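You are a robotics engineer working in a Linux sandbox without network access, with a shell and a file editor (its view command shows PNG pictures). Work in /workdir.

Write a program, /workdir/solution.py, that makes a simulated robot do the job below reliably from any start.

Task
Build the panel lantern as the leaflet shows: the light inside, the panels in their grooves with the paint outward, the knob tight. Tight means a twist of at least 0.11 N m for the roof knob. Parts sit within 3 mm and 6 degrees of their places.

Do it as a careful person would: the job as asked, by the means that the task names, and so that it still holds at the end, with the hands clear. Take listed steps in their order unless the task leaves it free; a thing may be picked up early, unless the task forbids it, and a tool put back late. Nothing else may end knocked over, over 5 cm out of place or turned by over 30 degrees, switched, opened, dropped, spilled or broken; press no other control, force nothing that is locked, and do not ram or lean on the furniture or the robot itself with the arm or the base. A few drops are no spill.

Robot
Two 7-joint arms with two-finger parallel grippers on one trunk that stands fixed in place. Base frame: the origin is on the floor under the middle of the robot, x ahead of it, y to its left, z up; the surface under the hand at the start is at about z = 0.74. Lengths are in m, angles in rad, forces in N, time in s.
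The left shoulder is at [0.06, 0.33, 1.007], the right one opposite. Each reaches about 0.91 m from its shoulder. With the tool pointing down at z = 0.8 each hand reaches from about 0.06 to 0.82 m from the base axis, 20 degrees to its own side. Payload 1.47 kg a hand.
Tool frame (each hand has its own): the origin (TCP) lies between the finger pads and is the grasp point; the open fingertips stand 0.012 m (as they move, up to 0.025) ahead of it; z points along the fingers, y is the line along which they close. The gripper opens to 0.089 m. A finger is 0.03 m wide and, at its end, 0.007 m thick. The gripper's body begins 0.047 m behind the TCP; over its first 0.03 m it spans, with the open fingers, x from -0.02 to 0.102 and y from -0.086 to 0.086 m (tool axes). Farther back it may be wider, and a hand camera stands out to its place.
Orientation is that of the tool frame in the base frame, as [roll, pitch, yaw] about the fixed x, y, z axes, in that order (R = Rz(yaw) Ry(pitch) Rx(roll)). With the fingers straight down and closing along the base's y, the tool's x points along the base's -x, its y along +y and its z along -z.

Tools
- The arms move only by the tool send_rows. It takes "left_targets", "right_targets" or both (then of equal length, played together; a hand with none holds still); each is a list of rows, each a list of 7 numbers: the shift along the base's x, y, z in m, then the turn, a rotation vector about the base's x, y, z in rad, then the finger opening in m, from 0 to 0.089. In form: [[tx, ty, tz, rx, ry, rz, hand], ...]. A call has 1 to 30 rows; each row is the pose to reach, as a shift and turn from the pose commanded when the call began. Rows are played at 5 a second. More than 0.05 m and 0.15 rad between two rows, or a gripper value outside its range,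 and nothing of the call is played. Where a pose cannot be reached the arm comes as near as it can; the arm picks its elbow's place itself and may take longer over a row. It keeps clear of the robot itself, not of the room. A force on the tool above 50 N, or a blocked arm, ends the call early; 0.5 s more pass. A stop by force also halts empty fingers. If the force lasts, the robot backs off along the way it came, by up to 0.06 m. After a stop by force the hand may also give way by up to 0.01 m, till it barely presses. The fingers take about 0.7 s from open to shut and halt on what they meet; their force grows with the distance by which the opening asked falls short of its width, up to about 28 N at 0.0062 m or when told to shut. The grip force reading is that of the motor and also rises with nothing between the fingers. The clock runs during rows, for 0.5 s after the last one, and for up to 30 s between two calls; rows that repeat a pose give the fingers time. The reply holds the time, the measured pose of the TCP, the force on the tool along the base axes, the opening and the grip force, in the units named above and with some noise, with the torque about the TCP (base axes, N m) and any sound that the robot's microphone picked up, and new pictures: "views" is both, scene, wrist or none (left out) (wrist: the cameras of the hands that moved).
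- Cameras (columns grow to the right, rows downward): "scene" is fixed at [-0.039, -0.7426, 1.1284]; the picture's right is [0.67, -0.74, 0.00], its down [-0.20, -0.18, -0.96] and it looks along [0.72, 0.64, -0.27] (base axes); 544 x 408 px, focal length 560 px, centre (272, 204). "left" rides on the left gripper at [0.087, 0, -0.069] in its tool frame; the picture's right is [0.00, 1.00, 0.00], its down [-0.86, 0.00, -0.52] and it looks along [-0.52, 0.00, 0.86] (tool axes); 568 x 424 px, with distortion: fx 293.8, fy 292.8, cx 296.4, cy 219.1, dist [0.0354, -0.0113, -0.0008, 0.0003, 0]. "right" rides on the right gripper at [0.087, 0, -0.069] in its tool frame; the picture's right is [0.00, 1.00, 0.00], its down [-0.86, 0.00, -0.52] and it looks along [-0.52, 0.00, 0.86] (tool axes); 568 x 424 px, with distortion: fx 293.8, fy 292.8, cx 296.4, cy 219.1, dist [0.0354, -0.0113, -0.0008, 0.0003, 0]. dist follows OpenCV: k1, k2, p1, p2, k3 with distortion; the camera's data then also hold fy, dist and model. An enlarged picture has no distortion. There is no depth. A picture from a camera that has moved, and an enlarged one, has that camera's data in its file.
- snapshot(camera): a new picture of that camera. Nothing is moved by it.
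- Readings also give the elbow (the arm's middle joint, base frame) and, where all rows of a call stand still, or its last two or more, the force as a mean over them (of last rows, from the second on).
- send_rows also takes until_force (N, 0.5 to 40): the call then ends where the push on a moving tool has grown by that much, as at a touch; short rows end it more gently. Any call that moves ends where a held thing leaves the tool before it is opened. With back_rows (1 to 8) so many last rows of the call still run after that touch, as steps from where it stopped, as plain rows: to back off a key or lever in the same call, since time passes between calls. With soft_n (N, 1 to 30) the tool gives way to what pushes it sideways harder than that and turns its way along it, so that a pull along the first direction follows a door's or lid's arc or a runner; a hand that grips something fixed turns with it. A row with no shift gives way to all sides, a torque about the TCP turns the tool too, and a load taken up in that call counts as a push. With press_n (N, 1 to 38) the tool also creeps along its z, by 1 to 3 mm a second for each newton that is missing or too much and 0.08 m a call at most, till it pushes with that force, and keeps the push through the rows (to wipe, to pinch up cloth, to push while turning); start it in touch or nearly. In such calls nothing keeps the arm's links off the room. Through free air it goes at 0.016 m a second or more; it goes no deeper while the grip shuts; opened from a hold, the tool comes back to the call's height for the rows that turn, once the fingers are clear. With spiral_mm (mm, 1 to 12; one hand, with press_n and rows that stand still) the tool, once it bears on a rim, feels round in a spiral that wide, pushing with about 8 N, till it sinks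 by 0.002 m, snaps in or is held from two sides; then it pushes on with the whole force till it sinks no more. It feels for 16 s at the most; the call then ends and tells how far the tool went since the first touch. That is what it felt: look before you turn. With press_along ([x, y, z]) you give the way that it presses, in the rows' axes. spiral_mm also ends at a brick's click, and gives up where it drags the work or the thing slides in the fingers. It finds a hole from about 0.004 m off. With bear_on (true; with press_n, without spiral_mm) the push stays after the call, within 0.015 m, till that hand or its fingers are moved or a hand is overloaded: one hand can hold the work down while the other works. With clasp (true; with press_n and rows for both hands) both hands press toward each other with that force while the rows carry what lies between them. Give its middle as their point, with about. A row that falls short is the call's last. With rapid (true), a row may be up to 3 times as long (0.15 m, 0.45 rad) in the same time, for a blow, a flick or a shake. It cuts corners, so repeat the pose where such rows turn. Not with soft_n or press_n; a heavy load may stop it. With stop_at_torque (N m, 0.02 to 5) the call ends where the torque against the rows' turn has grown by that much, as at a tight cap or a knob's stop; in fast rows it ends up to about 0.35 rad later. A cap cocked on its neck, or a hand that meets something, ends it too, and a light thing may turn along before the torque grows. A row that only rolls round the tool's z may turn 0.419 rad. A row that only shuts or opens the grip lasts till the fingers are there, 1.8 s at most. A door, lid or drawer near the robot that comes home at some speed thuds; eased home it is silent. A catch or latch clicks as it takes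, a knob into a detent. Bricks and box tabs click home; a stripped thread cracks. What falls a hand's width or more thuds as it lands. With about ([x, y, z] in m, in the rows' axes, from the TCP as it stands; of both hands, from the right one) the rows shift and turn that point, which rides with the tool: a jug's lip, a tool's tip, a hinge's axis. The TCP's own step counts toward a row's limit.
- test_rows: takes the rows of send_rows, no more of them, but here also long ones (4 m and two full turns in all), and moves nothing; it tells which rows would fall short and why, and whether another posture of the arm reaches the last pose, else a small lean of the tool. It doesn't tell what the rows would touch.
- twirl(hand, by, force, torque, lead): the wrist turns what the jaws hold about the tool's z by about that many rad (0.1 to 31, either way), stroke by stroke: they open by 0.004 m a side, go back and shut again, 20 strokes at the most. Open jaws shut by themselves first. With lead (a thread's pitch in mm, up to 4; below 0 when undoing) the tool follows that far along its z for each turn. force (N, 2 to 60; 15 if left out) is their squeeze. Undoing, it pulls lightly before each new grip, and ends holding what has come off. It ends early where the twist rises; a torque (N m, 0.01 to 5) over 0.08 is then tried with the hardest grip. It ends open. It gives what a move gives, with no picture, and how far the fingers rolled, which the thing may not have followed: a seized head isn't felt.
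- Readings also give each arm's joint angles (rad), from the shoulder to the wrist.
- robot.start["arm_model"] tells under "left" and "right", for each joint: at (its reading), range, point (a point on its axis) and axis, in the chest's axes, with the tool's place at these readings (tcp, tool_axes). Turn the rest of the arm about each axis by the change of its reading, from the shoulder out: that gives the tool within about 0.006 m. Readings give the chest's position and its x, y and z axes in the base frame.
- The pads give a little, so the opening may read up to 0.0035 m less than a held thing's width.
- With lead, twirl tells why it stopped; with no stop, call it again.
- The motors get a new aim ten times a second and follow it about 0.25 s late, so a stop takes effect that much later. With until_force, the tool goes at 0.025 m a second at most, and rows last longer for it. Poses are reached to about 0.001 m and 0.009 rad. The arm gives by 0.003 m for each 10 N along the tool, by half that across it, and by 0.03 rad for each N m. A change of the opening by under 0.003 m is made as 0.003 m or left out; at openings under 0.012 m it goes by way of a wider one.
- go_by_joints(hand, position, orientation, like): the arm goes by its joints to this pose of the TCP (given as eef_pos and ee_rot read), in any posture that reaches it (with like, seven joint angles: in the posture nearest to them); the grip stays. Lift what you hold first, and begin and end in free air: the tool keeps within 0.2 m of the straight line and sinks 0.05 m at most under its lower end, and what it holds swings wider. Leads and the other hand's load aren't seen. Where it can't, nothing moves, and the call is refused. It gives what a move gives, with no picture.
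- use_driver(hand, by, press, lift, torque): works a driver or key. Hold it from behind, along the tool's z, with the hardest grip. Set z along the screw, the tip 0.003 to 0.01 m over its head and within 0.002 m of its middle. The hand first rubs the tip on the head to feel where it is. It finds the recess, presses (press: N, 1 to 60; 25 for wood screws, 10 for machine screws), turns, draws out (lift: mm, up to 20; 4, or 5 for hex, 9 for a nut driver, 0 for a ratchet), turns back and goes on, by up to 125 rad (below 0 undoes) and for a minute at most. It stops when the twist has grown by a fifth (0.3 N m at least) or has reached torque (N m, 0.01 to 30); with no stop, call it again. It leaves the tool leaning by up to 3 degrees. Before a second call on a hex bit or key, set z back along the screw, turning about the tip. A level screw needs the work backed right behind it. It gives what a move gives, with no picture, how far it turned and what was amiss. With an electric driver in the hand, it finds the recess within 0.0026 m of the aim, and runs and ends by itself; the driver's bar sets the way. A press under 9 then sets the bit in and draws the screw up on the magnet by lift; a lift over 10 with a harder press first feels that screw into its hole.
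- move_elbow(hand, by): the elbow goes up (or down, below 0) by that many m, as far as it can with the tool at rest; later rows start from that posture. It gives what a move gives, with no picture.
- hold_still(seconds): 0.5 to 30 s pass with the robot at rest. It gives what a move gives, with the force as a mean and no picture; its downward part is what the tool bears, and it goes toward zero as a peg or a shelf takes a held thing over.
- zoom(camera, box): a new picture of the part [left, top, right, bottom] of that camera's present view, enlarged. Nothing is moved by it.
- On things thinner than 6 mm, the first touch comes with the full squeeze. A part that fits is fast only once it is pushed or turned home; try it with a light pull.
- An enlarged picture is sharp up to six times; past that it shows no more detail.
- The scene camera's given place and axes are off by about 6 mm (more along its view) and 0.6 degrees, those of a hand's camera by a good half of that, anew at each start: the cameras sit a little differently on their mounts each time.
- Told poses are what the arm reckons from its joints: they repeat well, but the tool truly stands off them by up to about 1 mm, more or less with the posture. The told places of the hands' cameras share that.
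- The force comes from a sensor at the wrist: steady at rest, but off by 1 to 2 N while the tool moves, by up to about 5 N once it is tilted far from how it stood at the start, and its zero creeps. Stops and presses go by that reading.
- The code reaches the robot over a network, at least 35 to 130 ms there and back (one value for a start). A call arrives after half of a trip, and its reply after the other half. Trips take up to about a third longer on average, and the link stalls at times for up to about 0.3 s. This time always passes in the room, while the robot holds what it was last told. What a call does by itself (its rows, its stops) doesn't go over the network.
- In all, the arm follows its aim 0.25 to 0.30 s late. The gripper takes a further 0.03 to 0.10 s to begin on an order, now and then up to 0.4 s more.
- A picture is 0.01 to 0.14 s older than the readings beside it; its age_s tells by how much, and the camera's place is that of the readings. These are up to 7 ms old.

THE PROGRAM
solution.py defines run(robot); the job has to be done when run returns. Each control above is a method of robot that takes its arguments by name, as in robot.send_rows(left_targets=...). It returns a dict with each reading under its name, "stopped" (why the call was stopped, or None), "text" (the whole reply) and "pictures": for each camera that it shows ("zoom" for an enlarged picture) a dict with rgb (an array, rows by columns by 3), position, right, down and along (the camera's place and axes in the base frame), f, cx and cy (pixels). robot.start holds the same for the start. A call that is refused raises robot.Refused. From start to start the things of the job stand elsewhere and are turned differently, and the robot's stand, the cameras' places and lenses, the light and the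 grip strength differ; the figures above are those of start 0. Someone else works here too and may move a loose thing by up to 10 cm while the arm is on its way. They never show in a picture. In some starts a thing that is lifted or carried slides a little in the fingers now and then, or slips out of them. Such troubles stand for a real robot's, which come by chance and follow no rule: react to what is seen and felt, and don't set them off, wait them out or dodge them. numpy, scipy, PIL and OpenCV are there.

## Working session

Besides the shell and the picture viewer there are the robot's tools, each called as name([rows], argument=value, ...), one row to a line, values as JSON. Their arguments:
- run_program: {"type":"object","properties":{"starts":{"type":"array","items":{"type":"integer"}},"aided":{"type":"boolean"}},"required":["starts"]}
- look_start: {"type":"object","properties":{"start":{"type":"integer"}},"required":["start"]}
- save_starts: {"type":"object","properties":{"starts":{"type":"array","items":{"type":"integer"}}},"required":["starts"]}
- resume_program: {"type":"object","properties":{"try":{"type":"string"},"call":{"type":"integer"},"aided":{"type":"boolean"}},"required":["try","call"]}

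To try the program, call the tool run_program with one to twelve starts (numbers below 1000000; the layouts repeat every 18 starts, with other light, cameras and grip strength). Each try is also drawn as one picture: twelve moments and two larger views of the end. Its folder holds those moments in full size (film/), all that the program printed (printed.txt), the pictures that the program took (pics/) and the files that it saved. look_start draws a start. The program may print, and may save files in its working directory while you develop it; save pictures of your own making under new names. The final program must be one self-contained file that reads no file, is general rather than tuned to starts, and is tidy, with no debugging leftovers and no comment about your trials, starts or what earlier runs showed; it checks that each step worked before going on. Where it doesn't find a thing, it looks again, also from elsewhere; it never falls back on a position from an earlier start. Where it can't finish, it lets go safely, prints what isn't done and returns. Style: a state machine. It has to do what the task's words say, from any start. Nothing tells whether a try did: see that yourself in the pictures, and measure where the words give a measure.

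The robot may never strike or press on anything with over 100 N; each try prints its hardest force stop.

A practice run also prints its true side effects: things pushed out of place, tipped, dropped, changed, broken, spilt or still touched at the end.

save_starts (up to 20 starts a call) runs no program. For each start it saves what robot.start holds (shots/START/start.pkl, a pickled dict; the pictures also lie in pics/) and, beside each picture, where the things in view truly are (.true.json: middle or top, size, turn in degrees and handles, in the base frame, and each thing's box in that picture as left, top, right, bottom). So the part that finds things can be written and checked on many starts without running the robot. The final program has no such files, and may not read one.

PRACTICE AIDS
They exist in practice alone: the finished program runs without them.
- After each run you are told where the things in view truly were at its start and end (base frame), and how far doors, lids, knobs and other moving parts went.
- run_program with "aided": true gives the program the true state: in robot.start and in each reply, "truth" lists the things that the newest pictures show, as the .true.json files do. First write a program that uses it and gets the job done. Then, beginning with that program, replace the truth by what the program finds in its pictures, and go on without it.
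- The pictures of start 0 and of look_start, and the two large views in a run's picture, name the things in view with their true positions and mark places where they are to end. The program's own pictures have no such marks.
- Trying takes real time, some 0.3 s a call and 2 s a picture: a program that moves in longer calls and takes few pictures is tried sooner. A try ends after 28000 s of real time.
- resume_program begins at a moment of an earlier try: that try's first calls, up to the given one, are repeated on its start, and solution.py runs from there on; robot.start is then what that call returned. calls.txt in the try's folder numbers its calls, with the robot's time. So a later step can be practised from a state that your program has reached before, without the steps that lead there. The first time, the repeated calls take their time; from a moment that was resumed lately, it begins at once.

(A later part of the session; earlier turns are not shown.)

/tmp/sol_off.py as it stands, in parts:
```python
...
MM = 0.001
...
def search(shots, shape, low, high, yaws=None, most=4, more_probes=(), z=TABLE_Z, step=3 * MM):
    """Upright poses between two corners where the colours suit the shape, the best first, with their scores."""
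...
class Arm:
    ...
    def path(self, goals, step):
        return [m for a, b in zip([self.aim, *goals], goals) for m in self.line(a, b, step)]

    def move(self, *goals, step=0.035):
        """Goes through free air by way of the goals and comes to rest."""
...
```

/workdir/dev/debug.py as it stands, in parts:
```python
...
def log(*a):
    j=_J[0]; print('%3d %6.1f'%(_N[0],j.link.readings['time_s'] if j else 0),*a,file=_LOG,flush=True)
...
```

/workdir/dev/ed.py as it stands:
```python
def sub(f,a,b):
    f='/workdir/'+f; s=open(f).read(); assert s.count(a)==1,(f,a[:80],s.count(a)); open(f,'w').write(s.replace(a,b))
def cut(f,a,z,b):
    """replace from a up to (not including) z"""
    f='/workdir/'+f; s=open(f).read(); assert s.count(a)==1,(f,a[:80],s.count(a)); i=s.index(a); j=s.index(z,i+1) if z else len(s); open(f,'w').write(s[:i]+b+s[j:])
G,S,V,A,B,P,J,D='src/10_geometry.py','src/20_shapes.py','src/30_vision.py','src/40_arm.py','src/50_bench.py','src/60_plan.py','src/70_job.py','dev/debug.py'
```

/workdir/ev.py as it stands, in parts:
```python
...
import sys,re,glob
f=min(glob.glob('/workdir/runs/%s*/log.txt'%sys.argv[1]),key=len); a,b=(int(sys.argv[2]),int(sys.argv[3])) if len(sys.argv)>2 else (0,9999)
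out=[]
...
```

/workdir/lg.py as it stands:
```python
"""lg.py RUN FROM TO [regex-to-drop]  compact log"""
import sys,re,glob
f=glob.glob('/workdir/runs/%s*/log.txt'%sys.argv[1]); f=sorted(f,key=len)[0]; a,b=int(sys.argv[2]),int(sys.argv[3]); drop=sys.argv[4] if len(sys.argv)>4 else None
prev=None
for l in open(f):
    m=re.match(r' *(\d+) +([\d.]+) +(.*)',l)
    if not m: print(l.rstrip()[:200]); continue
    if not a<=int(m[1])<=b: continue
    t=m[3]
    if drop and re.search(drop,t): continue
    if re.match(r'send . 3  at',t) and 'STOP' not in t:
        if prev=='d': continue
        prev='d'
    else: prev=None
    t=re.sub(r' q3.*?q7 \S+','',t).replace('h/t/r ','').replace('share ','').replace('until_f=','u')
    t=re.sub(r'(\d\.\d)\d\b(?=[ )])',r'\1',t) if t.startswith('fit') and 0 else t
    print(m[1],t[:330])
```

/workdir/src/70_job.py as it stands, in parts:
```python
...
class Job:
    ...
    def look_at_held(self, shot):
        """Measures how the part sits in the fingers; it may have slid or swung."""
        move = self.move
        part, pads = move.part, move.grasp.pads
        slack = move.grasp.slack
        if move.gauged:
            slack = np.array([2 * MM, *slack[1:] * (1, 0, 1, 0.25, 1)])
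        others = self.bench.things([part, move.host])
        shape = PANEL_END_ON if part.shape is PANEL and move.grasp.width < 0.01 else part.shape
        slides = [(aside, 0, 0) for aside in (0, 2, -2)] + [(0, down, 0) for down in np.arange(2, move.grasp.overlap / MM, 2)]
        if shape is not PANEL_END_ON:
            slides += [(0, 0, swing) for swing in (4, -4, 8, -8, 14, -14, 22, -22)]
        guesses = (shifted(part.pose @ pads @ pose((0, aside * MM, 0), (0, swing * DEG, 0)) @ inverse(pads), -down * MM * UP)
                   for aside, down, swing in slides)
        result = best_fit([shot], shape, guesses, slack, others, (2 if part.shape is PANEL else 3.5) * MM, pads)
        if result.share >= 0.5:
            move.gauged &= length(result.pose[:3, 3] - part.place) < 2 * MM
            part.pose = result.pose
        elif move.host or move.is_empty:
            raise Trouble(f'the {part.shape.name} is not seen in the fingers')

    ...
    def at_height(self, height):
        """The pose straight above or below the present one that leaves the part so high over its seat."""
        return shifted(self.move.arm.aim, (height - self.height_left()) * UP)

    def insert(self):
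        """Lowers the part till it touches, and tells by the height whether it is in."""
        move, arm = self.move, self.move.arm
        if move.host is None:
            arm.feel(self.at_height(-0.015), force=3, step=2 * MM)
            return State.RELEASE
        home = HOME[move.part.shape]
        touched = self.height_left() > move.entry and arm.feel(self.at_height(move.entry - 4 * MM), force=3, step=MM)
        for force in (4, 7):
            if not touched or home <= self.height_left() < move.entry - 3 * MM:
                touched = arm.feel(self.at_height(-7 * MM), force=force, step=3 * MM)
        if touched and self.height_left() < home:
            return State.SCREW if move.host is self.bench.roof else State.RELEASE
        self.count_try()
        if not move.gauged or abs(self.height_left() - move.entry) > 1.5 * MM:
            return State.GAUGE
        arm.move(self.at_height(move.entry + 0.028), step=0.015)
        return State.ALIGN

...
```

```bash
cd /workdir && python3 lg.py 028_start8 660 730 'zoom|RESULT x' | cut -c1-170 | head -70
```

```text
661 send l 3  at 569.1 169.6 934.3 -17.4 25.1 -0.2 F [ 0.7 -0.6  0.4] Tz 0.02 gap 88.8 
663 send l 4  at 644.9 146.6 927.2 -17.4 25.1 -0.2 F [ 0.6 -0.5  0.1] Tz 0.02 gap 88.8 
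665 send l 3  at 594.8 119.7 931.0 -17.4 25.1 -0.2 F [ 0.6 -0.7  0.3] Tz 0.02 gap 88.8 
667 send l 4  at 619.6 196.0 931.0 -17.4 25.1 -0.2 F [ 0.9 -0.7  0.3] Tz 0.02 gap 88.8 
668 fit base [660, 662, 664] 0.71 n 628 d (-1.49 0.60 0.14 | 0.00 0.00 -0.13) at 606.7 -8.6 740.1 T 1.3 -0.4 -0.1 y1 t0
668 fit panel block [660, 662, 664] 0.79 n 351 d (-0.53 -0.67 0.11 | 0.00 0.00 -0.09) at 630.9 155.7 740.1 T 0.1 0.3 -0.1 y1 t0
668 fit panel [660, 662, 664] 0.85 n 329 d (0.02 -0.08 0.64 | 3.44 0.05 0.12) at 688.9 121.1 748.7 T -0.2 1.2 -0.7 y-179 t4
668 LOCATE panel merit 0.30 cloud 317 mid 625 25 748 lean 82 T -34.4 5.9 58.3 y89 t0
669 send l 12  at 679.3 183.3 927.0 52.4 -4.9 0.1 F [ 1.4 -0.6  0.2] Tz -0.02 gap 88.8 
671 send l 3  at 660.1 157.8 950.4 52.8 -4.9 -0.1 F [ 1.2 -0.7  0.2] Tz -0.03 gap 88.8 
673 send l 4  at 699.5 209.7 903.0 52.8 -4.9 -0.1 F [ 1.2 -0.8  0.2] Tz -0.04 gap 88.8 
675 send l 3  at 711.6 159.8 926.7 52.8 -4.9 -0.1 F [ 1.3 -0.6 -0.3] Tz -0.04 gap 88.8 
677 send l 4  at 648.2 207.6 926.4 52.8 -4.9 -0.1 F [ 0.9 -0.6  0.3] Tz -0.03 gap 88.8 
678 LOCATE panel merit 0.30 cloud 681 mid 654 -15 758 lean 89 T -63.3 46.2 47.9 y0 t0
679 send l 20  at 651.6 95.7 926.2 -87.3 -5.0 -0.2 F [ 1.2 -0.5  0.6] Tz 0.01 gap 88.8 
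681 send l 3  at 650.1 127.9 950.4 -87.3 -4.8 -0.0 F [ 1.1 -0.4  0.5] Tz 0.0 gap 88.8 
683 send l 4  at 653.4 63.3 903.0 -87.4 -4.9 -0.0 F [ 1.1 -0.5  0.5] Tz 0.01 gap 88.8 
685 send l 3  at 611.7 94.0 926.1 -87.4 -4.8 0.0 F [ 1.2 -0.4  0.8] Tz 0.03 gap 88.8 
687 send l 4  at 691.5 97.2 926.0 -87.4 -4.9 -0.1 F [ 1.2 -0.4  0.7] Tz 0.02 gap 88.8 
688 LOCATE panel merit 0.68 cloud 990 mid 650 147 792 lean 2 T -0.7 0.0 -0.0 y-180 t2
688 HUNT panel 3 
688 ARRANGE panel 3 
688 CHOOSE panel 3 
689 send l 15  at 528.7 192.1 913.2 10.3 30.1 -0.2 F [ 0.8 -0.5  1. ] Tz 0.06 gap 88.8 
690 fit panel [690] 0.98 n 120 d (-0.80 -0.58 -0.23 | -0.00 -0.00 0.03) at 651.1 145.1 747.8 T -0.7 1.0 0.2 y-180 t2
690 PAINT bare 0.06 n 336 eye 0.087
690 PAINT T -0.7 1.0 0.2 y0 t2
690 PLAN panel lean 2 to base w 4 ov 28
690 PICK panel 3 left panel try 0
691 send l 20  at 647.4 147.5 908.3 -121.0 0.1 2.0 F [ 1.3 -0.5  0.2] Tz -0.02 gap 21.6 
692 send l 8 u6 at 647.4 148.4 872.2 -120.9 0.2 1.9 F [ 1.2 -0.7  0.3] Tz -0.01 gap 21.6 
693 fit panel [693] 0.86 n 118 d (-0.76 -0.73 0.02 | -0.09 -0.02 0.16) at 650.9 146.1 747.8 T -0.6 -0.0 0.2 y0 t2
694 send l 8 u6 at 648.5 147.7 832.5 -120.9 0.2 2.0 F [ 1.  -0.9  0.4] Tz -0.01 gap 21.6 
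695 send l 1  at 648.3 147.6 832.4 -120.9 0.2 2.0 F [ 1.2 -1.2  0.6] Tz 0.0 gap 4.0 
696 send l 4  at 647.8 148.3 854.4 -120.9 0.2 2.0 F [ 1.5 -0.8  0.1] Tz 0.0 gap 4.0 
696 ALIGN panel 3 left panel try 0
697 send l 25  at 623.4 -47.9 967.1 23.0 -0.2 0.0 F [ 1.2 -0.7  0.2] Tz -0.01 gap 4.0 
698 fit panel [698] 0.97 n 40 d (-2.07 -0.69 -0.04 | -0.32 0.59 -0.02) at 621.5 -49.4 882.4 T 1.0 1.0 0.6 y-0 t0
698 fit base [698] 0.85 n 498 d (2.10 -0.98 0.24 | 0.00 0.00 0.14) at 609.1 -8.7 740.2 T -1.1 -0.3 -0.2 y1 t0
698 fit post [698] 0.92 n 59 d (-0.03 0.00 -0.00 | -0.05 -0.00 -0.40) at 665.5 -31.4 748.2 T -0.5 0.4 -0.2 y1 t0
699 send l 6 u4 at 627.0 -47.3 942.2 22.9 0.8 0.4 F [ 1.3 -0.7  0.2] Tz -0.01 gap 4.0 
700 fit panel [700] 1.00 n 32 d (0.45 0.24 -0.00 | -0.06 -0.14 0.02) at 626.5 -47.3 857.4 T 0.7 0.4 0.6 y0 t1
700 fit base [700] 0.80 n 468 d (-0.08 0.30 0.05 | 0.00 0.00 -0.02) at 608.9 -8.5 740.1 T -0.9 -0.5 -0.1 y1 t0
700 fit post [700] 0.95 n 61 d (-0.04 0.02 0.01 | -0.04 -0.04 -0.23) at 665.3 -31.2 748.1 T -0.3 0.2 -0.1 y1 t0
701 send l 3  at 627.0 -47.6 940.0 22.9 0.8 0.4 F [ 1.3 -0.7  0.3] Tz 0.0 gap 4.0 
703 fit panel [703] 1.00 n 32 d (0.46 0.01 -0.01 | -0.00 -0.07 -0.00) at 626.2 -47.7 855.7 T 0.0 -0.1 0.3 y0 t1
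703 fit base [703] 0.82 n 470 d (0.13 0.08 -0.03 | 0.00 0.00 0.01) at 609.0 -8.3 740.0 T -1.0 -0.7 0.0 y1 t0
703 fit post [703] 0.94 n 62 d (-0.04 -0.01 0.01 | -0.02 -0.06 0.32) at 665.4 -31.0 748.0 T -0.4 0.1 0.0 y1 t0
704 send l 3  at 626.4 -48.2 939.6 22.9 0.8 0.4 F [ 1.3 -0.8  0.3] Tz 0.0 gap 4.0 
708 fit panel [708] 1.00 n 32 d (-0.59 -0.16 0.03 | 0.06 -0.00 -0.02) at 625.3 -48.2 855.3 T 1.0 0.3 0.7 y-0 t1
708 fit base [708] 0.80 n 471 d (-0.11 -0.18 0.02 | 0.00 0.00 -0.00) at 608.9 -8.5 740.0 T -0.9 -0.5 -0.0 y1 t0
708 fit post [708] 0.98 n 62 d (-0.09 0.00 0.01 | -0.02 -0.07 0.28) at 665.4 -31.3 748.0 T -0.4 0.4 -0.0 y1 t0
709 send l 3  at 627.3 -47.4 939.4 22.9 0.4 0.2 F [ 1.3 -1.   0.2] Tz 0.0 gap 4.0 
711 fit panel [711] 1.00 n 32 d (0.16 0.20 0.02 | 0.02 0.16 0.01) at 626.0 -47.8 855.3 T 1.1 0.0 -0.3 y0 t1
711 fit base [711] 0.82 n 469 d (0.17 0.14 0.18 | 0.00 0.00 -0.01) at 609.0 -8.3 740.2 T -1.0 -0.7 -0.2 y1 t0
711 fit post [711] 0.95 n 62 d (-0.04 0.01 0.01 | -0.03 -0.05 0.20) at 665.5 -31.1 748.2 T -0.5 0.1 -0.2 y1 t0
711 INSERT panel 3 left panel try 0
712 send l 8 u3 at 626.4 -47.6 932.4 23.0 0.8 0.4 F [ 1.2 -0.7  0.5] Tz 0.0 gap 4.0 
713 send l 30 u4 at 626.6 -47.7 932.4 23.0 0.8 0.4 F [ 1.4 -0.7  0.8] Tz 0.0 gap 4.0 STOP row 3 (left hand): the force on the tool changed by as much
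714 send l 30 u7 at 627.1 -47.7 932.6 22.9 0.7 0.2 F [ 1.1 -0.8  1.1] Tz 0.0 gap 4.0 STOP row 4 (left hand): the force on the tool changed by as much
714 RESULT panel try 1 GAUGE off x 0.03..0.05 y -0.21..0.06 left 85.7
714 GAUGE panel 3 left panel try 1
715 send l 3  at 629.4 -54.5 944.8 22.9 0.7 0.2 F [ 1.2 -0.8  0.2] Tz 0.0 gap 4.0 
716 send l 10 u3 at 629.8 -54.0 936.2 22.9 1.0 0.1 F [ 1.2 -0.9  0.9] Tz 0.0 gap 4.0 STOP row 7 (left hand): the force on the tool changed by as much
717 send l 4  at 626.5 -48.0 964.7 23.4 0.3 0.4 F [ 1.  -0.9  0. ] Tz -0.01 gap 4.0 
717 ALIGN panel 3 left panel try 1
718 fit panel [718] 0.93 n 40 d (1.16 -0.00 0.00 | 0.10 -0.15 -0.01) at 626.4 -47.9 880.7 T -0.6 -0.0 -0.7 y-0 t1
718 fit base [718] 0.87 n 504 d (0.02 -0.21 0.22 | 0.00 0.00 -0.00) at 609.1 -8.5 740.2 T -1.1 -0.5 -0.2 y1 t0
718 fit post [718] 0.90 n 62 d (-0.03 0.04 0.00 | -0.06 -0.03 0.08) at 665.5 -31.2 748.2 T -0.5 0.3 -0.2 y1 t0
719 send l 5 u4 at 625.1 -48.3 940.6 23.4 0.3 0.4 F [ 1.3 -0.9  0.2] Tz -0.01 gap 4.0 
```

```bash
cd /workdir && python3 lg.py 028_start8 730 800 'zoom|fit base|fit post' | cut -c1-150 | head -62
```

```text
730 send l 3  at 626.4 -49.3 938.9 22.9 0.1 0.8 F [ 1.1 -0.6  0.2] Tz -0.01 gap 4.0 
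733 fit panel [733] 1.00 n 32 d (-0.39 -0.08 0.00 | 0.00 -0.06 -0.01) at 625.9 -48.1 854.9 T 0.0 0.2 -0.9 y0 t0
733 INSERT panel 3 left panel try 1
734 send l 7 u3 at 625.8 -48.4 932.1 22.9 0.2 0.3 F [ 1.2 -0.7  0.3] Tz 0.0 gap 4.0 
735 send l 30 u4 at 626.0 -48.5 932.1 22.9 0.2 0.4 F [ 1.2 -0.7  0.5] Tz -0.01 gap 4.0 STOP row 3 (left hand): the force on the tool changed by as muc
736 send l 30 u7 at 626.3 -48.4 932.1 22.8 0.1 0.1 F [ 1.3 -0.7  1. ] Tz -0.02 gap 4.0 STOP row 4 (left hand): the force on the tool changed by as muc
736 RESULT panel try 2 GAUGE off x 0.07..0.08 y -0.13..0.09 left 86.0
736 GAUGE panel 3 left panel try 2
737 send l 3  at 628.7 -55.0 944.4 22.9 0.1 0.1 F [ 1.2 -0.7  0. ] Tz -0.02 gap 4.0 
738 send l 11 u3 at 629.0 -55.4 936.6 22.9 0.2 0.1 F [ 1.2 -0.8  0.8] Tz -0.01 gap 4.0 STOP row 7 (left hand): the force on the tool changed by as muc
739 send l 4  at 626.0 -48.4 963.7 22.9 0.2 0.1 F [ 1.2 -0.7  0. ] Tz -0.02 gap 4.0 
739 ALIGN panel 3 left panel try 2
740 fit panel [740] 0.97 n 40 d (-3.60 0.12 -4.00 | -0.03 -0.00 0.01) at 622.7 -50.1 875.2 T 3.3 1.0 3.8 y0 t0
741 send l 4 u4 at 629.1 -46.5 945.0 23.4 0.1 0.1 F [ 1.2 -0.8  0.3] Tz 0.0 gap 4.0 
742 fit panel [742] 0.97 n 32 d (0.45 0.03 -4.05 | 0.04 -1.62 -0.01) at 626.2 -48.0 852.5 T 3.9 1.4 8.5 y-0 t1
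743 send l 3  at 631.2 -45.4 947.6 23.4 -1.4 0.1 F [ 1.1 -0.7 -0.1] Tz -0.01 gap 4.0 
751 fit panel [751] 1.00 n 32 d (0.75 0.09 0.01 | -0.10 -0.23 0.01) at 627.1 -48.0 854.7 T 3.3 1.2 8.3 y-0 t2
752 send l 3  at 630.7 -45.7 947.0 23.2 -1.5 0.2 F [ 1.2 -0.7  0. ] Tz -0.02 gap 4.0 
754 fit panel [754] 1.00 n 32 d (0.02 -0.53 0.03 | -0.11 -0.24 -0.03) at 626.5 -48.5 854.7 T 2.8 1.5 8.3 y-0 t2
754 INSERT panel 3 left panel try 2
755 send l 7 u3 at 631.0 -46.5 940.4 23.2 -1.5 0.2 F [ 1.4 -0.6 -0.1] Tz -0.01 gap 4.0 
756 send l 30 u4 at 630.3 -46.4 850.1 23.2 -1.5 0.3 F [ 0.  -1.6  0.6] Tz -0.01 gap 4.0 
757 send l 1 u4 at 631.0 -46.0 847.6 23.3 -1.4 0.3 F [ 0.6 -1.7  0.5] Tz 0.0 gap 4.0 
758 send l 1 u7 at 631.0 -46.1 847.6 23.2 -1.4 0.3 F [ 1.2 -1.   0. ] Tz 0.0 gap 4.0 
758 RESULT panel try 3 GAUGE off x 0.46..0.46 y -0.23..-0.18 left -7.0
758 GAUGE panel 3 left panel try 3
759 send l 9  at 633.0 -52.8 952.3 23.2 -1.7 0.4 F [ 1.3 -0.7  0. ] Tz -0.02 gap 4.0 
760 send l 10 u3 at 634.0 -52.8 937.3 23.2 -1.4 0.3 F [ 1.2 -0.6  1.4] Tz -0.01 gap 4.0 STOP row 10 (left hand): the force on the tool changed by as m
761 send l 5  at 630.6 -45.4 973.0 23.1 -1.4 0.4 F [ 1.3 -0.4  0. ] Tz -0.01 gap 4.0 
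761 ALIGN panel 3 left panel try 3
762 fit panel [762] 0.83 n 29 d (0.98 0.61 -6.00 | -0.16 0.03 0.05) at 626.9 -46.6 882.0 T 2.5 0.6 7.0 y-0 t2
763 send l 6 u4 at 631.0 -46.6 948.5 23.6 -1.9 0.7 F [ 1.1 -0.7  0.1] Tz -0.01 gap 4.0 
764 fit panel [764] 0.95 n 22 d (0.12 -0.66 0.00 | -0.02 0.09 -0.05) at 626.7 -48.2 857.5 T 2.2 1.3 6.5 y0 t2
765 send l 3  at 630.9 -46.4 945.7 23.6 -1.9 0.7 F [ 1.5 -0.7 -0.1] Tz -0.01 gap 4.0 
776 fit panel [776] 1.00 n 22 d (-0.73 0.22 0.03 | 0.04 0.07 0.01) at 626.3 -48.2 854.8 T 3.4 1.2 7.2 y0 t3
777 send l 3  at 631.6 -46.7 945.9 23.6 -2.0 0.8 F [ 1.3 -0.5  0. ] Tz -0.02 gap 4.0 
781 fit panel [781] 1.00 n 22 d (0.36 -0.00 -2.05 | -0.03 -0.69 0.00) at 627.1 -47.7 853.1 T 3.0 1.3 8.9 y0 t3
782 send l 3  at 631.7 -45.9 948.3 23.7 -2.5 1.0 F [ 1.1 -0.7 -0.1] Tz -0.02 gap 4.0 
786 fit panel [786] 1.00 n 22 d (0.52 0.05 -0.04 | -0.02 -0.41 0.01) at 627.1 -47.7 854.4 T 3.1 0.8 8.6 y0 t3
787 send l 3  at 632.3 -46.2 947.6 23.6 -3.0 0.9 F [ 1.4 -0.7  0.1] Tz -0.02 gap 4.0 
788 INSERT panel 3 left panel try 3
789 send l 7 u3 at 633.2 -46.1 941.2 23.6 -3.0 0.9 F [ 1.4 -0.8 -0.1] Tz -0.02 gap 4.0 
790 send l 30 u4 at 632.5 -46.2 853.4 23.6 -3.0 0.9 F [ 1.4 -0.8  0.2] Tz -0.02 gap 4.0 
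791 send l 2 u4 at 633.0 -46.2 848.1 23.6 -3.0 0.8 F [ 1.3 -0.8  0.7] Tz -0.01 gap 4.0 
792 send l 1 u7 at 633.0 -46.2 848.1 23.6 -3.0 0.8 F [ 1.5 -0.9  0.5] Tz -0.02 gap 4.0 
792 RESULT panel try 4 GAUGE off x -0.35..-0.34 y -0.20..-0.03 left -6.8
792 GAUGE panel 3 left panel try 4
793 send l 9  at 631.7 -46.1 951.5 23.6 -3.0 0.9 F [ 1.4 -0.7  0. ] Tz -0.02 gap 4.0 
794 move l 0 by=0.15 at 631.9 -45.9 952.0 23.6 -3.0 0.8 F [ 1.4 -0.8  0.2] Tz -0.03 gap 4.0 
795 send l 2  at 632.0 -46.4 952.8 23.6 -3.0 0.8 F [ 1.1 -0.6 -0.2] Tz -0.02 gap 4.0 
795 TROUBLE the left hand did not arrive: out of reach
795 RECOVER panel 3 left panel try 4
796 send l 2  at 618.5 -37.8 974.7 23.6 -3.0 0.9 F [ 1.5 -0.6 -0.3] Tz -0.02 gap 4.0 
796 ALIGN panel 3 left panel try 0
797 send l 2  at 619.4 -37.0 975.3 24.1 -3.0 0.9 F [ 1.3 -0.8 -0.1] Tz -0.02 gap 4.0 
798 fit panel [798] 1.00 n 23 d (-3.45 0.51 -0.02 | 0.12 1.85 0.03) at 610.0 -39.7 882.4 T 5.4 2.4 8.7 y-0 t4
799 send l 7 u4 at 633.1 -46.4 949.9 23.7 -0.8 0.3 F [ 1.4 -0.6  0.4] Tz -0.01 gap 4.0 
800 fit panel [800] 1.00 n 22 d (1.43 0.09 -0.06 | 0.02 -0.27 0.01) at 628.6 -47.8 856.6 T 4.7 1.9 8.4 y0 t1
```

```bash
cd /workdir && grep -h "RESULT panel" runs/02[5-9]*/log.txt runs/03*/log.txt | grep -c RELEASE; grep "RESULT panel" runs/02[5-9]*/log.txt runs/03*/log.txt | grep -v RELEASE | sed 's/runs.//; s/.log.txt://' | awk '{print $1,$2,$7,$11,$13,$15}' | column -c 200; grep -n "def best_fit" -A22 src/30_vision.py; grep -n "PANEL_END_ON\|^PANEL \|^ENTRY\|^PANEL_SEATS\|^POST_SEATS" -A2 src/20_shapes.py
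```

```text
126
207:def best_fit(shots, shape, guesses, *limits):
208-    """Fits from one guess after the other till one is good; a later one has to be clearly better."""
209-    best = None
210-    for guess in guesses:
211-        result = fit(shots, shape, guess, *limits)
212-        if best is None or result.share * min(1, result.count / max(best.count, 1)) > best.share + 0.08:
213-            best = result
214-        if best.share > (0.87 if shape in (PANEL, PANEL_END_ON) else 0.8):
215-            break
216-    return best
217-
218-
219-def grooves_ahead(shot, m):
220-    """A post's pose, turned by quarters until its grooves are those that the shot shows from above."""
221-    steps = []
222-    for k in range(4):
223-        walls = grid(np.arange(6, 9.1, 0.5), [-3.5, -1.5, 1.5, 3.5], 104) * MM
224-        colours = np.log(shot.sample(shot.rgb, shot.project(carry(m @ upright(0, 0, 0, k * QUARTER), walls))) + 5)
225-        steps.append(np.abs(colours[:, ::2] - colours[:, 1::2]).mean())
226-    k = max(range(4), key=lambda k: min(steps[k], steps[(k + 1) % 4]))
227-    if min(steps[k], steps[(k + 1) % 4]) < 1.6 * max(steps[k - 1], steps[k - 2]):
228-        raise Trouble('the grooves of a post are not seen')
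229-    return m @ upright(0, 0, 0, k * QUARTER)
122:PANEL = Shape(          # the paint faces -y; the lower corners are cut off
123-    'panel', [(-37.5, 37.5, -2, 2, 0, 88)],
124-    rim(rectangle(37.5, 2), 88, step=2.5, trim=0.7) + rim(rectangle(35, 2), 0, -1, step=2.5, trim=0.7)
--
127:PANEL_END_ON = Shape(   # held by its faces it shows little more than its corners, so they count for more
128-    'panel', [(-37.5, 37.5, -2, 2, 0, 88)],
129-    risers(37.5, 2, 4, 88, step=8) + [sample for x, z in rectangle(37.5, 42, 0, 46) for sample in straight_edge(
--
150:POST_SEATS = [upright(x * MM, y * MM, 8 * MM, np.pi + k * QUARTER) for k, (x, y) in enumerate(SOCKETS)]
151:PANEL_SEATS = [upright(0, 0, 0, k * QUARTER) @ upright(0, 43 * MM, 22 * MM, np.pi) for k in range(4)]
152-ROOF_SEAT = upright(0, 0, 112 * MM)
153-KNOB_SEAT = upright(0, 0, 28 * MM)
--
156:ENTRY = {LIGHT: 6 * MM, POST: 14 * MM, PANEL: 90 * MM, ROOF: 12 * MM, KNOB: 12 * MM}
157-
158-# `pads` is a pose in the part's frame between the pads, its y the way they close; `slack` counts along its axes.bash: column: command not found
```

```bash
cd /workdir && grep "RESULT panel" runs/02[5-9]*/log.txt runs/03*/log.txt | grep -v RELEASE | sed 's/runs.//; s/.log.txt://' | awk '{printf "%s:%s t%s x%s y%s L%s | ", $1,$2,$7,$11,$13,$15}'; echo; echo; grep "RESULT post" runs/02[5-9]*/log.txt | grep -c RELEASE;  grep "RESULT post" runs/02[5-9]*/log.txt | grep -v RELEASE | sed 's/runs.//; s/.log.txt://' | awk '{printf "%s:%s t%s L%s | ", $1,$2,$7,$15}'; echo; grep -E "RESULT (light|roof|knob)" runs/02[5-9]*/log.txt | grep -v "RELEASE\|SCREW" | sed 's/runs.//; s/.log.txt://' | awk '{printf "%s:%s %s t%s L%s | ", $1,$2,$5,$7,$15}'
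```

```text
026_start5381:566.0 tGAUGE xy yleft L | 026_start5417:607.3 tALIGN xy yleft L | 026_start5463:659.0 tGAUGE xy yleft L | 026_start5491:692.0 tGAUGE xy yleft L | 027_start2304:467.8 tGAUGE xy yleft L | 027_start6333:494.0 tGAUGE xy yleft L | 027_start8273:433.5 tGAUGE xy yleft L | 027_start8332:518.6 tGAUGE xy yleft L | 027_start8341:531.2 tGAUGE xy yleft L | 028_start12593:1063.0 tGAUGE xy yleft L | 028_start13718:1286.0 tGAUGE xy yleft L | 028_start14710:1403.0 tGAUGE xy yleft L | 028_start6256:448.9 tGAUGE xy yleft L | 028_start8714:1469.0 tGAUGE xy yleft L | 028_start8736:1497.0 tGAUGE xy yleft L | 028_start8758:1528.7 tGAUGE xy yleft L | 028_start8792:1577.8 tGAUGE xy yleft L | 028_start8846:1650.4 tGAUGE xy yleft L | 

103
026_start4150:261.9 tGAUGE L | 026_start4190:307.0 tALIGN L | 026_start4198:314.6 tALIGN L | 026_start4212:329.8 tALIGN L | 026_start4219:336.5 tALIGN L | 026_start4228:345.6 tALIGN L | 026_start4246:364.6 tALIGN L | 026_start4262:382.4 tALIGN L | 026_start4284:405.1 tALIGN L | 026_start4295:416.6 tALIGN L | 026_start4321:444.2 tALIGN L | 026_start4352:481.3 tGAUGE L | 026_start4364:493.5 tALIGN L | 026_start4374:503.6 tALIGN L | 026_start4390:521.2 tALIGN L | 026_start4408:540.1 tALIGN L | 026_start4419:551.1 tALIGN L | 026_start4429:561.2 tALIGN L | 026_start4446:578.9 tALIGN L | 026_start4479:614.8 tALIGN L | 026_start4498:634.8 tALIGN L | 026_start4513:651.1 tALIGN L | 026_start4549:707.8 tGAUGE L | 026_start4565:725.0 tALIGN L | 026_start4577:737.6 tALIGN L | 027_start0187:316.4 tGAUGE L | 027_start0227:369.9 tGAUGE L | 027_start0234:378.9 tGAUGE L | 027_start1141:231.9 tGAUGE L | 027_start1180:276.0 tALIGN L | 027_start1202:300.5 tALIGN L | 027_start1223:323.1 tALIGN L | 027_start10108:191.8 tGAUGE L | 027_start2115:199.9 tGAUGE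 L | 027_start2144:234.4 tALIGN L | 027_start2162:253.9 tALIGN L | 027_start4191:328.3 tGAUGE L | 027_start4207:345.8 tALIGN L | 027_start4217:355.9 tALIGN L | 027_start6:98 t1 L12.0 | 027_start6163:258.7 tGAUGE L | 027_start7117:211.0 tGAUGE L | 027_start8127:218.2 tGAUGE L | 028_start11551:1121.5 tGAUGE L | 028_start13144:267.8 tGAUGE L | 028_start14144:230.3 tGAUGE L | 028_start14152:240.2 tALIGN L | 028_start14157:245.8 tALIGN L | 028_start15277:531.3 tGAUGE L | 028_start15292:548.8 tALIGN L | 028_start15315:572.8 tALIGN L | 028_start15344:617.0 tGAUGE L | 028_start17171:276.9 tGAUGE L | 028_start7114:207.9 tGAUGE L | 028_start7141:247.8 tGAUGE L | 028_start7241:381.9 tGAUGE L | 028_start8104:189.6 tGAUGE L | 028_start8130:220.7 tALIGN L | 028_start8138:229.1 tALIGN L | 
```

```bash
cd /workdir && cat > rs.py <<'E'
"""rs.py GLOB : insertions that needed more than one try"""
import sys,glob,re,collections
for kind in ('light','post','panel','roof','knob'):
    ok=0; out=[]
    for f in sorted(sum((glob.glob('/workdir/runs/%s*/log.txt'%g) for g in sys.argv[1:]),[])):
        for l in open(f):
            m=re.search(r'^ *(\d+).*RESULT %s try (\d+) (\w+) off x (\S+)\.\.(\S+) y (\S+)\.\.(\S+) left (\S+)'%kind,l)
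            if m and m[3] in('RELEASE','SCREW'): ok+=1
            elif m: out.append('%s:%s t%s %.1f/%.1f L%s'%(f.split('/')[3].replace('start',''),m[1],m[2],(float(m[4])+float(m[5]))/2,(float(m[6])+float(m[7]))/2,m[8]))
    print(kind,ok,'ok;',' | '.join(out))
E
python3 rs.py 027 028
```

```text
light 26 ok; 
post 94 ok; 027_0:187 t1 0.2/-0.1 L12.8 | 027_0:227 t1 -0.2/-0.2 L12.9 | 027_0:234 t2 0.3/-0.3 L12.3 | 027_1:141 t1 0.2/0.1 L12.5 | 027_1:180 t2 0.3/0.2 L13.0 | 027_1:202 t3 -0.7/0.1 L12.5 | 027_1:223 t4 0.2/0.4 L12.8 | 027_10:108 t1 -0.2/0.1 L12.5 | 027_2:115 t1 -0.3/0.1 L12.3 | 027_2:144 t2 0.2/0.1 L13.0 | 027_2:162 t3 -0.0/0.7 L13.5 | 027_4:191 t1 0.1/-0.1 L11.9 | 027_4:207 t2 0.1/0.0 L12.6 | 027_4:217 t3 0.3/0.1 L12.9 | 027_6:98 t1 0.2/0.1 L12.0 | 027_6:163 t1 0.1/-0.2 L12.0 | 027_7:117 t1 0.1/0.0 L12.2 | 027_8:127 t1 0.2/0.0 L12.1 | 028_11:551 t1 -0.3/0.2 L12.8 | 028_13:144 t1 -0.1/-0.2 L12.5 | 028_14:144 t1 -0.2/-0.1 L12.7 | 028_14:152 t2 -0.0/-0.2 L12.7 | 028_14:157 t3 -0.1/0.3 L12.9 | 028_15:277 t1 0.2/0.2 L12.4 | 028_15:292 t2 -0.0/0.2 L12.8 | 028_15:315 t3 -0.2/0.5 L13.3 | 028_15:344 t1 -0.3/0.1 L13.2 | 028_17:171 t1 0.1/0.1 L12.3 | 028_7:114 t1 -0.2/0.0 L13.2 | 028_7:141 t1 -0.1/0.3 L12.7 | 028_7:241 t1 0.1/-0.3 L12.9 | 028_8:104 t1 -0.2/0.3 L12.6 | 028_8:130 t2 0.1/-0.0 L13.1 | 028_8:138 t3 0.0/0.6 L13.0
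panel 115 ok; 027_2:304 t1 -0.1/0.1 L10.5 | 027_6:333 t1 -0.1/0.1 L9.8 | 027_8:273 t1 0.3/0.2 L83.6 | 027_8:332 t1 -0.1/0.1 L84.7 | 027_8:341 t2 0.3/0.1 L86.0 | 028_12:593 t1 -0.1/0.0 L13.1 | 028_13:718 t1 0.2/-0.1 L14.0 | 028_14:710 t1 0.2/0.0 L16.5 | 028_6:256 t1 0.1/-0.0 L9.9 | 028_8:714 t1 0.0/-0.1 L85.7 | 028_8:736 t2 0.1/-0.0 L86.0 | 028_8:758 t3 0.5/-0.2 L-7.0 | 028_8:792 t4 -0.3/-0.1 L-6.8 | 028_8:846 t1 -0.2/-0.1 L-6.8
roof 13 ok; 
knob 21 ok; 
```

```bash
cd /workdir && python3 lg.py 027_start8 268 283 'zoom|fit base|fit post' | cut -c1-130; python3 lg.py 027_start2 300 314 'zoom|fit base|fit post' | cut -c1-130; sed -n 158,200p src/20_shapes.py
```

```text
268 send l 3  at 565.7 -29.9 939.2 -69.8 -0.5 0.7 F [ 0.   0.2 -0.1] Tz 0.0 gap 4.0 
270 fit panel [270] 0.82 n 22 d (0.13 0.24 -0.01 | 0.09 -0.08 0.01) at 565.1 -29.2 855.3  T 0.2 -1.8 0.7 y-0 t1
270 fit panel [270] 0.82 n 22 d (0.13 -1.68 -0.02 | 0.06 -0.08 -0.13) at 565.2 -29.2 855.3  T 0.1 -1.9 0.7 y-0 t1
270 fit panel [270] 0.82 n 22 d (0.13 2.16 0.00 | 0.12 -0.08 0.14) at 565.0 -29.2 855.3  T 0.3 -1.8 0.7 y-0 t1
270 fit panel [270] 0.83 n 23 d (-3.18 0.52 0.09 | 0.10 -0.03 0.03) at 564.2 -26.0 853.4  T 1.1 -5.0 2.6 y-0 t1
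270 fit panel [270] 0.62 n 21 d (1.71 0.15 -0.05 | 0.08 -0.16 0.00) at 565.5 -30.7 851.3  T -0.2 -0.4 4.7 y-0 t1
270 fit panel [270] 0.64 n 22 d (-1.35 0.39 0.05 | 0.09 0.12 0.02) at 564.7 -27.7 849.4  T 0.5 -3.1 6.6 y-0 t1
270 fit panel [270] 0.62 n 21 d (2.04 0.16 -0.06 | 0.06 -0.18 0.01) at 565.7 -31.0 847.3  T -0.4 -0.1 8.7 y-0 t1
270 fit panel [270] 0.57 n 21 d (2.11 0.16 -0.06 | 0.06 -0.18 0.01) at 565.7 -31.1 845.3  T -0.4 -0.0 10.7 y-0 t1
270 fit panel [270] 0.70 n 20 d (4.02 0.01 -0.12 | 0.02 -0.32 -0.00) at 566.2 -32.9 843.2  T -0.9 1.7 12.8 y-0 t1
270 fit panel [270] 0.70 n 20 d (1.17 0.24 -0.03 | 0.07 -0.10 0.01) at 565.4 -30.2 841.3  T -0.1 -0.9 14.7 y-0 t1
270 fit panel [270] 0.71 n 21 d (-1.66 0.48 0.05 | 0.08 0.12 0.03) at 564.7 -27.4 839.4  T 0.6 -3.5 16.6 y-0 t1
270 fit panel [270] 0.71 n 21 d (-4.49 0.67 0.14 | 0.07 0.35 0.04) at 563.9 -24.7 837.5  T 1.3 -6.0 18.5 y-0 t1
270 fit panel [270] 0.40 n 20 d (0.05 0.36 0.00 | 0.04 -0.01 0.02) at 565.2 -29.1 835.3  T 0.1 -1.9 20.7 y-0 t1
270 fit panel [270] 0.37 n 19 d (0.05 0.34 0.00 | 0.03 -0.01 0.02) at 565.1 -29.1 833.3  T 0.1 -1.9 22.7 y-0 t1
270 fit panel [270] 0.37 n 19 d (0.05 0.36 0.00 | 0.05 -0.01 0.02) at 565.2 -29.1 831.3  T 0.1 -1.9 24.7 y-0 t1
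270 fit panel [270] 0.37 n 19 d (0.05 0.37 0.00 | 0.04 -0.01 0.02) at 565.2 -29.1 829.3  T 0.1 -1.9 26.7 y-0 t1
270 INSERT panel 2 left panel try 0
271 send l 7 u3 at 564.8 -29.7 932.3 -69.8 0.2 0.8 F [0.  0.2 0.3] Tz 0.0 gap 4.0 
272 send l 30 u4 at 565.1 -30.2 932.3 -69.8 0.1 0.8 F [0.1 0.2 1.1] Tz 0.0 gap 4.0 STOP row 3 (left hand): the force on the tool c
273 send l 30 u7 at 565.0 -29.6 930.7 -69.8 0.1 1.0 F [ 0.4  0.5 -0.5] Tz -0.02 gap 4.0 STOP row 4 (left hand): the force on the t
273 RESULT panel try 1 GAUGE off x 0.28..0.29 y 0.13..0.22 left 83.6
273 GAUGE panel 2 left panel try 1
274 send l 3  at 558.1 -32.4 946.3 -69.8 0.2 1.1 F [0.2 0.1 0.4] Tz -0.01 gap 4.0 
275 send l 11 u3 at 558.7 -32.6 935.7 -69.8 0.2 1.1 F [0.  0.2 0.9] Tz 0.0 gap 4.0 STOP row 8 (left hand): the force on the tool c
276 send l 4  at 564.3 -29.5 964.8 -69.8 0.1 0.5 F [ 0.  -0.1  0.2] Tz -0.01 gap 4.0 
276 ALIGN panel 2 left panel try 1
277 fit panel [277] 0.79 n 29 d (0.27 -0.18 0.00 | 0.08 0.11 -0.02) at 564.3 -29.4 881.5  T 0.8 -0.5 -0.5 y-0 t0
277 fit panel [277] 0.97 n 40 d (0.35 -2.09 0.00 | 0.06 0.18 -0.16) at 564.4 -29.4 881.5  T 0.7 -0.4 -0.5 y-0 t0
278 send l 5 u4 at 564.5 -28.6 939.7 -69.3 0.2 -0.0 F [0.3 0.1 0.1] Tz 0.0 gap 4.0 
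279 fit panel [279] 1.00 n 32 d (-0.11 0.47 0.00 | 0.07 0.04 0.03) at 564.3 -28.6 856.4  T 0.4 -1.4 -0.4 y0 t0
280 send l 3  at 564.6 -28.4 939.0 -69.3 0.2 -0.0 F [0.1 0.3 0. ] Tz 0.0 gap 4.0 
300 send l 3  at 552.4 -57.2 941.0 -63.2 0.7 0.3 F [-0.1  0.6 -0.1] Tz 0.0 gap 3.9 
301 INSERT panel 2 left panel try 0
302 send l 8 u3 at 551.7 -57.6 933.6 -62.7 0.7 0.3 F [-0.1  0.5  0. ] Tz 0.0 gap 3.9 
303 send l 30 u4 at 551.5 -57.5 858.7 -62.7 0.6 0.3 F [ 0.2  0.7 -2.1] Tz 0.0 gap 3.9 STOP row 27 (left hand): the force on the to
304 send l 6 u7 at 552.2 -57.2 858.3 -62.7 0.7 0.3 F [-0.1  0.8 -0.5] Tz 0.0 gap 3.9 STOP row 4 (left hand): the force on the tool
304 RESULT panel try 1 GAUGE off x -0.11..-0.10 y -0.00..0.21 left 10.5
304 GAUGE panel 2 left panel try 1
305 send l 8  at 545.1 -60.8 946.2 -62.7 0.7 0.3 F [ 0.1  0.5 -0.2] Tz 0.0 gap 3.9 
306 send l 11 u3 at 545.9 -60.8 936.2 -62.7 0.7 0.3 F [0.  0.6 0.5] Tz 0.0 gap 3.9 STOP row 8 (left hand): the force on the tool c
307 send l 4  at 550.7 -57.3 965.6 -62.7 0.7 0.3 F [-0.1  0.6 -0.3] Tz 0.01 gap 3.9 
307 ALIGN panel 2 left panel try 1
308 fit panel [308] 0.62 n 29 d (0.40 -0.30 0.00 | -0.21 -0.00 -0.00) at 551.7 -56.1 882.6  T -0.7 -0.9 -1.6 y-0 t1
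308 fit panel [308] 0.66 n 29 d (0.40 -2.23 0.00 | -0.29 -0.00 -0.14) at 551.7 -56.1 882.6  T -0.8 -1.0 -1.6 y-0 t1
308 fit panel [308] 0.59 n 29 d (0.39 1.63 0.00 | -0.12 0.00 0.13) at 551.6 -56.1 882.5  T -0.5 -0.9 -1.5 y-0 t1
308 fit panel [308] 0.97 n 29 d (-0.16 -0.23 0.00 | -0.14 0.04 -0.00) at 551.5 -55.6 880.6  T -0.4 -1.4 0.4 y-0 t1
309 send l 5 u4 at 551.3 -57.2 941.2 -62.7 0.7 0.3 F [ 0.   0.8 -0.3] Tz 0.01 gap 3.9 
310 fit panel [310] 1.00 n 22 d (-0.68 -0.19 0.03 | -0.09 0.15 -0.01) at 551.6 -54.9 856.2  T 0.3 -1.9 0.8 y-0 t1
311 send l 3  at 551.3 -57.3 940.4 -62.7 0.7 0.3 F [-0.2  0.8 -0.4] Tz 0.0 gap 3.9 
# `pads` is a pose in the part's frame between the pads, its y the way they close; `slack` counts along its axes.
Grasp = collections.namedtuple('Grasp', 'tool pads width opening overlap slack cost')


def tool_at(pads, width, tilt, depth, aside=0.0):
    """The tool's pose in the part's frame with the fingertips `depth` beyond the middle of the pads."""
    return pads @ tool_pose((0, 0, 0), 0, tilt) @ pose((aside, 0, depth - tip_ahead(width)))


def grasps(width, opening, top, depth, headings, tilts, slack):
    """Ways to take an upright part, the fingertips twice `depth` below its `top`; the first tilt is the best."""
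    return [Grasp(tool_at(pads, width * MM, tilt * DEG, depth * MM), pads, width * MM, opening * MM, 2 * depth * MM,
                  slack, 0.25 * rank)
            for pads in holds(top - depth, headings) for rank, tilt in enumerate(tilts)]


def holds(height, headings, x=0):
    return [upright(x * MM, 0, height * MM, heading * DEG) for heading in headings]


ROUND, SQUARE = range(0, 360, 30), range(0, 360, 90)
FOR_BUILDING = {LIGHT: grasps(38, 62, 20, 6, ROUND, [0], freedom(2, 1.5, 2, 0.3, 0.5, 0)),
                POST: grasps(20, 40, 104, 16, SQUARE, [20, 10, 30, 0], freedom(3, 1.5, 1, 0.5, 3, 0.6)),
                PANEL: grasps(4, 22, 88, 14, [0, 180], [0], freedom(0.5, 1.5, 1.3, 0.5, 0.7, 0.5)),
                ROOF: grasps(36, 60, 28, 8.5, SQUARE, [0], freedom(2, 1.5, 1, 1, 2, 3)),
                KNOB: grasps(27.5, 52, 26, 8, ROUND, [0], freedom(2, 1.5, 2, 0.3, 0.5, 0))}

# Where a part can be held however it lies: poses of the pads, width, opening, and half the length that is there to hold.
FOR_MOVING = {LIGHT: [(holds(10, ROUND), 38, 56, 10)],
              POST: [(holds(84, SQUARE) + holds(52, SQUARE) + holds(20, SQUARE), 20, 34, 18)],
              PANEL: [([m for z in (44, 70, 18) for m in holds(z, [90, 270])], 75, 86, 17),
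                      ([m for x, z in ((0, 74), (24, 74), (-24, 74), (24, 44), (-24, 44), (24, 14), (-24, 14), (0, 14))
                        for m in holds(z, [0, 180], x)], 4, 18, 12)],
              ROOF: [(holds(19, ROUND), 36, 56, 8),
                     ([upright(0, 0, 0, heading * DEG) @ pose((50 * MM, 0, 4 * MM), (roll, 0, 0))
                       for heading in SQUARE for roll in (QUARTER, -QUARTER)], 8, 24, 12)],
              KNOB: [(holds(20.5, ROUND), 27.5, 46, 5.5)]}
# The lean from which a part still comes to stand when it is let go on the table.
RIGHTS_ITSELF = {LIGHT: 42 * DEG, POST: DEG, PANEL: -1, ROOF: 56 * DEG, KNOB: 6 * DEG}


class Thing:
    """A thing that lies on the table or rides with a carrier: a block, the base or a hand."""
```

```bash
cd /workdir && cat > dev/e15.py <<'E'
import sys; sys.path.insert(0,'dev')
from ed import *
sub(J,"for force in (4, 7):","for force in (4, 8, 12):")
sub(J,"self.at_height(-7 * MM), force=force","self.at_height(-0.012), force=force")
sub(J,"""        slack = move.grasp.slack
        if move.gauged:
            slack = np.array([2 * MM, *slack[1:] * (1, 0, 1, 0.25, 1)])
""","""        slack, sag = move.grasp.slack, move.grasp.overlap
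        if move.gauged:
            slack, sag = np.array([2 * MM, *slack[1:] * (1, 0, 1, 0.25, 1)]), 3 * MM
""")
sub(J,"np.arange(2, move.grasp.overlap / MM, 2)","np.arange(2, sag / MM, 2)")
E
python3 dev/e15.py; python3 lg.py 028_start10 772 800 'zoom|fit base|fit post' | cut -c1-150 | head -40
```

```text
772 fit panel [772] 0.99 n 120 d (-0.12 0.66 0.21 | 4.98 -0.18 -0.09) at 596.5 150.5 749.6 T 0.3 -1.1 -1.4 y0 t5
772 PAINT bare 0.05 n 336 eye -0.078
772 PAINT T 0.3 -1.1 -1.4 y0 t5
772 PLAN panel lean 5 to base w 4 ov 28
772 PICK panel 3 left panel try 0
773 send l 12  at 584.6 151.9 908.6 -97.1 0.3 4.9 F [0.4 0.2 0.1] Tz 0.0 gap 21.6 
774 send l 8 u6 at 585.3 152.2 873.7 -97.1 0.3 4.9 F [ 0.8  0.2 -0.1] Tz 0.0 gap 21.6 
775 fit panel block [775] 0.83 n 103 d (0.03 -0.41 0.00 | 0.00 0.00 -0.04) at 663.2 142.1 740.0 T -0.2 -1.1 0.0 y0 t0
775 fit panel [775] 0.91 n 119 d (-0.01 -0.96 0.20 | -0.73 -0.30 0.23) at 596.0 150.7 748.3 T 0.2 -1.5 -0.2 y0 t5
776 send l 9 u6 at 589.5 151.8 833.0 -97.1 0.5 4.2 F [ 0.2  0.  -0.2] Tz 0.0 gap 21.2 
777 send l 1  at 589.4 151.8 833.0 -97.1 0.5 4.2 F [ 0.2  0.2 -0.1] Tz 0.0 gap 4.0 
778 send l 4  at 587.3 152.5 854.7 -97.1 0.5 4.2 F [ 0.4  0.2 -0.1] Tz -0.01 gap 4.0 
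779 send l 12  at 584.1 13.9 967.9 -42.3 0.1 1.2 F [ 0.6  0.  -0.2] Tz 0.02 gap 12.0 
780 send l 1  at 583.9 13.5 967.6 -42.3 0.1 1.2 F [0.7 0.3 0. ] Tz 0.01 gap 0.0 
780 FORCED DROP panel 10 of 16
780 RECOVER panel 3 left panel try 0
781 send l 1  at 583.9 13.6 967.6 -42.3 0.1 1.2 F [0.7 0.1 0.1] Tz 0.01 gap 0.0 
781 SURVEY panel 3 
782 send l 8  at 509.9 129.6 1110.3 0.1 30.1 -0.1 F [ 0.8  0.1 -0.3] Tz 0.0 gap 0.0 
784 send r 8  at 509.9 -249.6 1109.9 0.1 29.6 0.3 F [ 0.2 -0.1 -0.5] Tz -0.04 gap 88.8 
785 fit roof [783] 0.66 n 150 d (2.28 -1.00 -0.36 | 0.00 0.00 -0.34) at 524.7 -247.0 739.6 T -3.7 1.0 0.4 y1 t0
785 fit roof [785] 0.82 n 135 d (-0.12 0.05 0.71 | 0.00 0.00 0.04) at 522.1 -246.6 740.7 T -1.1 0.6 -0.7 y0 t0
785 fit panel block [783] 1.00 n 131 d (1.29 -1.40 2.34 | 0.00 0.00 0.46) at 664.8 143.2 742.3 T -2.8 -1.2 -2.3 y-0 t0
785 fit panel block [785] 0.98 n 94 d (-0.18 0.52 0.44 | 0.00 0.00 0.37) at 662.7 142.0 740.4 T -0.7 -0.0 -0.4 y-0 t0
785 fit knob [783] 0.00 n 0 d (0.00 0.00 0.00 | 0.00 0.00 0.00) at 755.4 -350.0 740.0 T -2.4 0.0 -0.5 y0 t0
785 fit knob [785] 0.92 n 64 d (-0.24 0.05 0.00 | 0.00 0.00 0.00) at 755.1 -349.9 740.0 T -2.1 -0.1 -0.5 y0 t0
785 HUNT panel 3 
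786 send r 8  at 379.7 -420.3 1079.6 0.0 29.7 0.3 F [ 0.4 -0.2 -0.3] Tz -0.02 gap 88.8 
787 send l 4  at 388.4 183.2 1087.1 0.0 30.2 -0.2 F [ 0.6 -0.4  0. ] Tz 0.02 gap 0.0 
788 go_b l 0  at 389.0 184.1 1087.2 -23.8 10.0 -0.1 F [ 0.5  0.2 -0.2] Tz -0.01 gap 0.0 
789 send l 2  at 388.4 183.2 1086.2 -23.9 9.9 -0.1 F [1.2 0.1 0. ] Tz -0.01 gap 0.0 
790 send l 9  at 546.7 37.5 930.0 -31.0 24.7 -0.1 F [0.8 0.2 0.3] Tz -0.03 gap 88.8 
792 send l 3  at 512.9 58.3 934.7 -31.1 25.0 -0.0 F [ 0.8  0.1 -0.1] Tz -0.03 gap 88.8 
794 send l 4  at 581.1 16.2 926.3 -31.2 25.0 -0.1 F [ 1.   0.3 -0.1] Tz -0.05 gap 88.8 
796 send l 3  at 526.4 3.1 929.9 -31.1 25.0 -0.0 F [ 0.9  0.2 -0.5] Tz -0.04 gap 88.8 
798 send l 4  at 567.2 72.1 930.5 -31.2 25.0 -0.1 F [0.7 0.1 0. ] Tz -0.02 gap 88.8 
799 fit panel block [791, 793, 795] 0.93 n 301 d (0.36 1.94 0.53 | 0.00 0.00 0.55) at 661.4 142.7 740.5 T 0.6 -0.7 -0.5 y-0 t0
799 LOCATE panel merit 0.22 cloud 274 mid 651 -29 776 lean 93 T -34.7 69.3 30.1 y-11 t0
800 send l 12  at 622.5 45.6 926.3 38.7 -5.2 0.2 F [0.9 0.4 0. ] Tz 0.0 gap 88.8 
```

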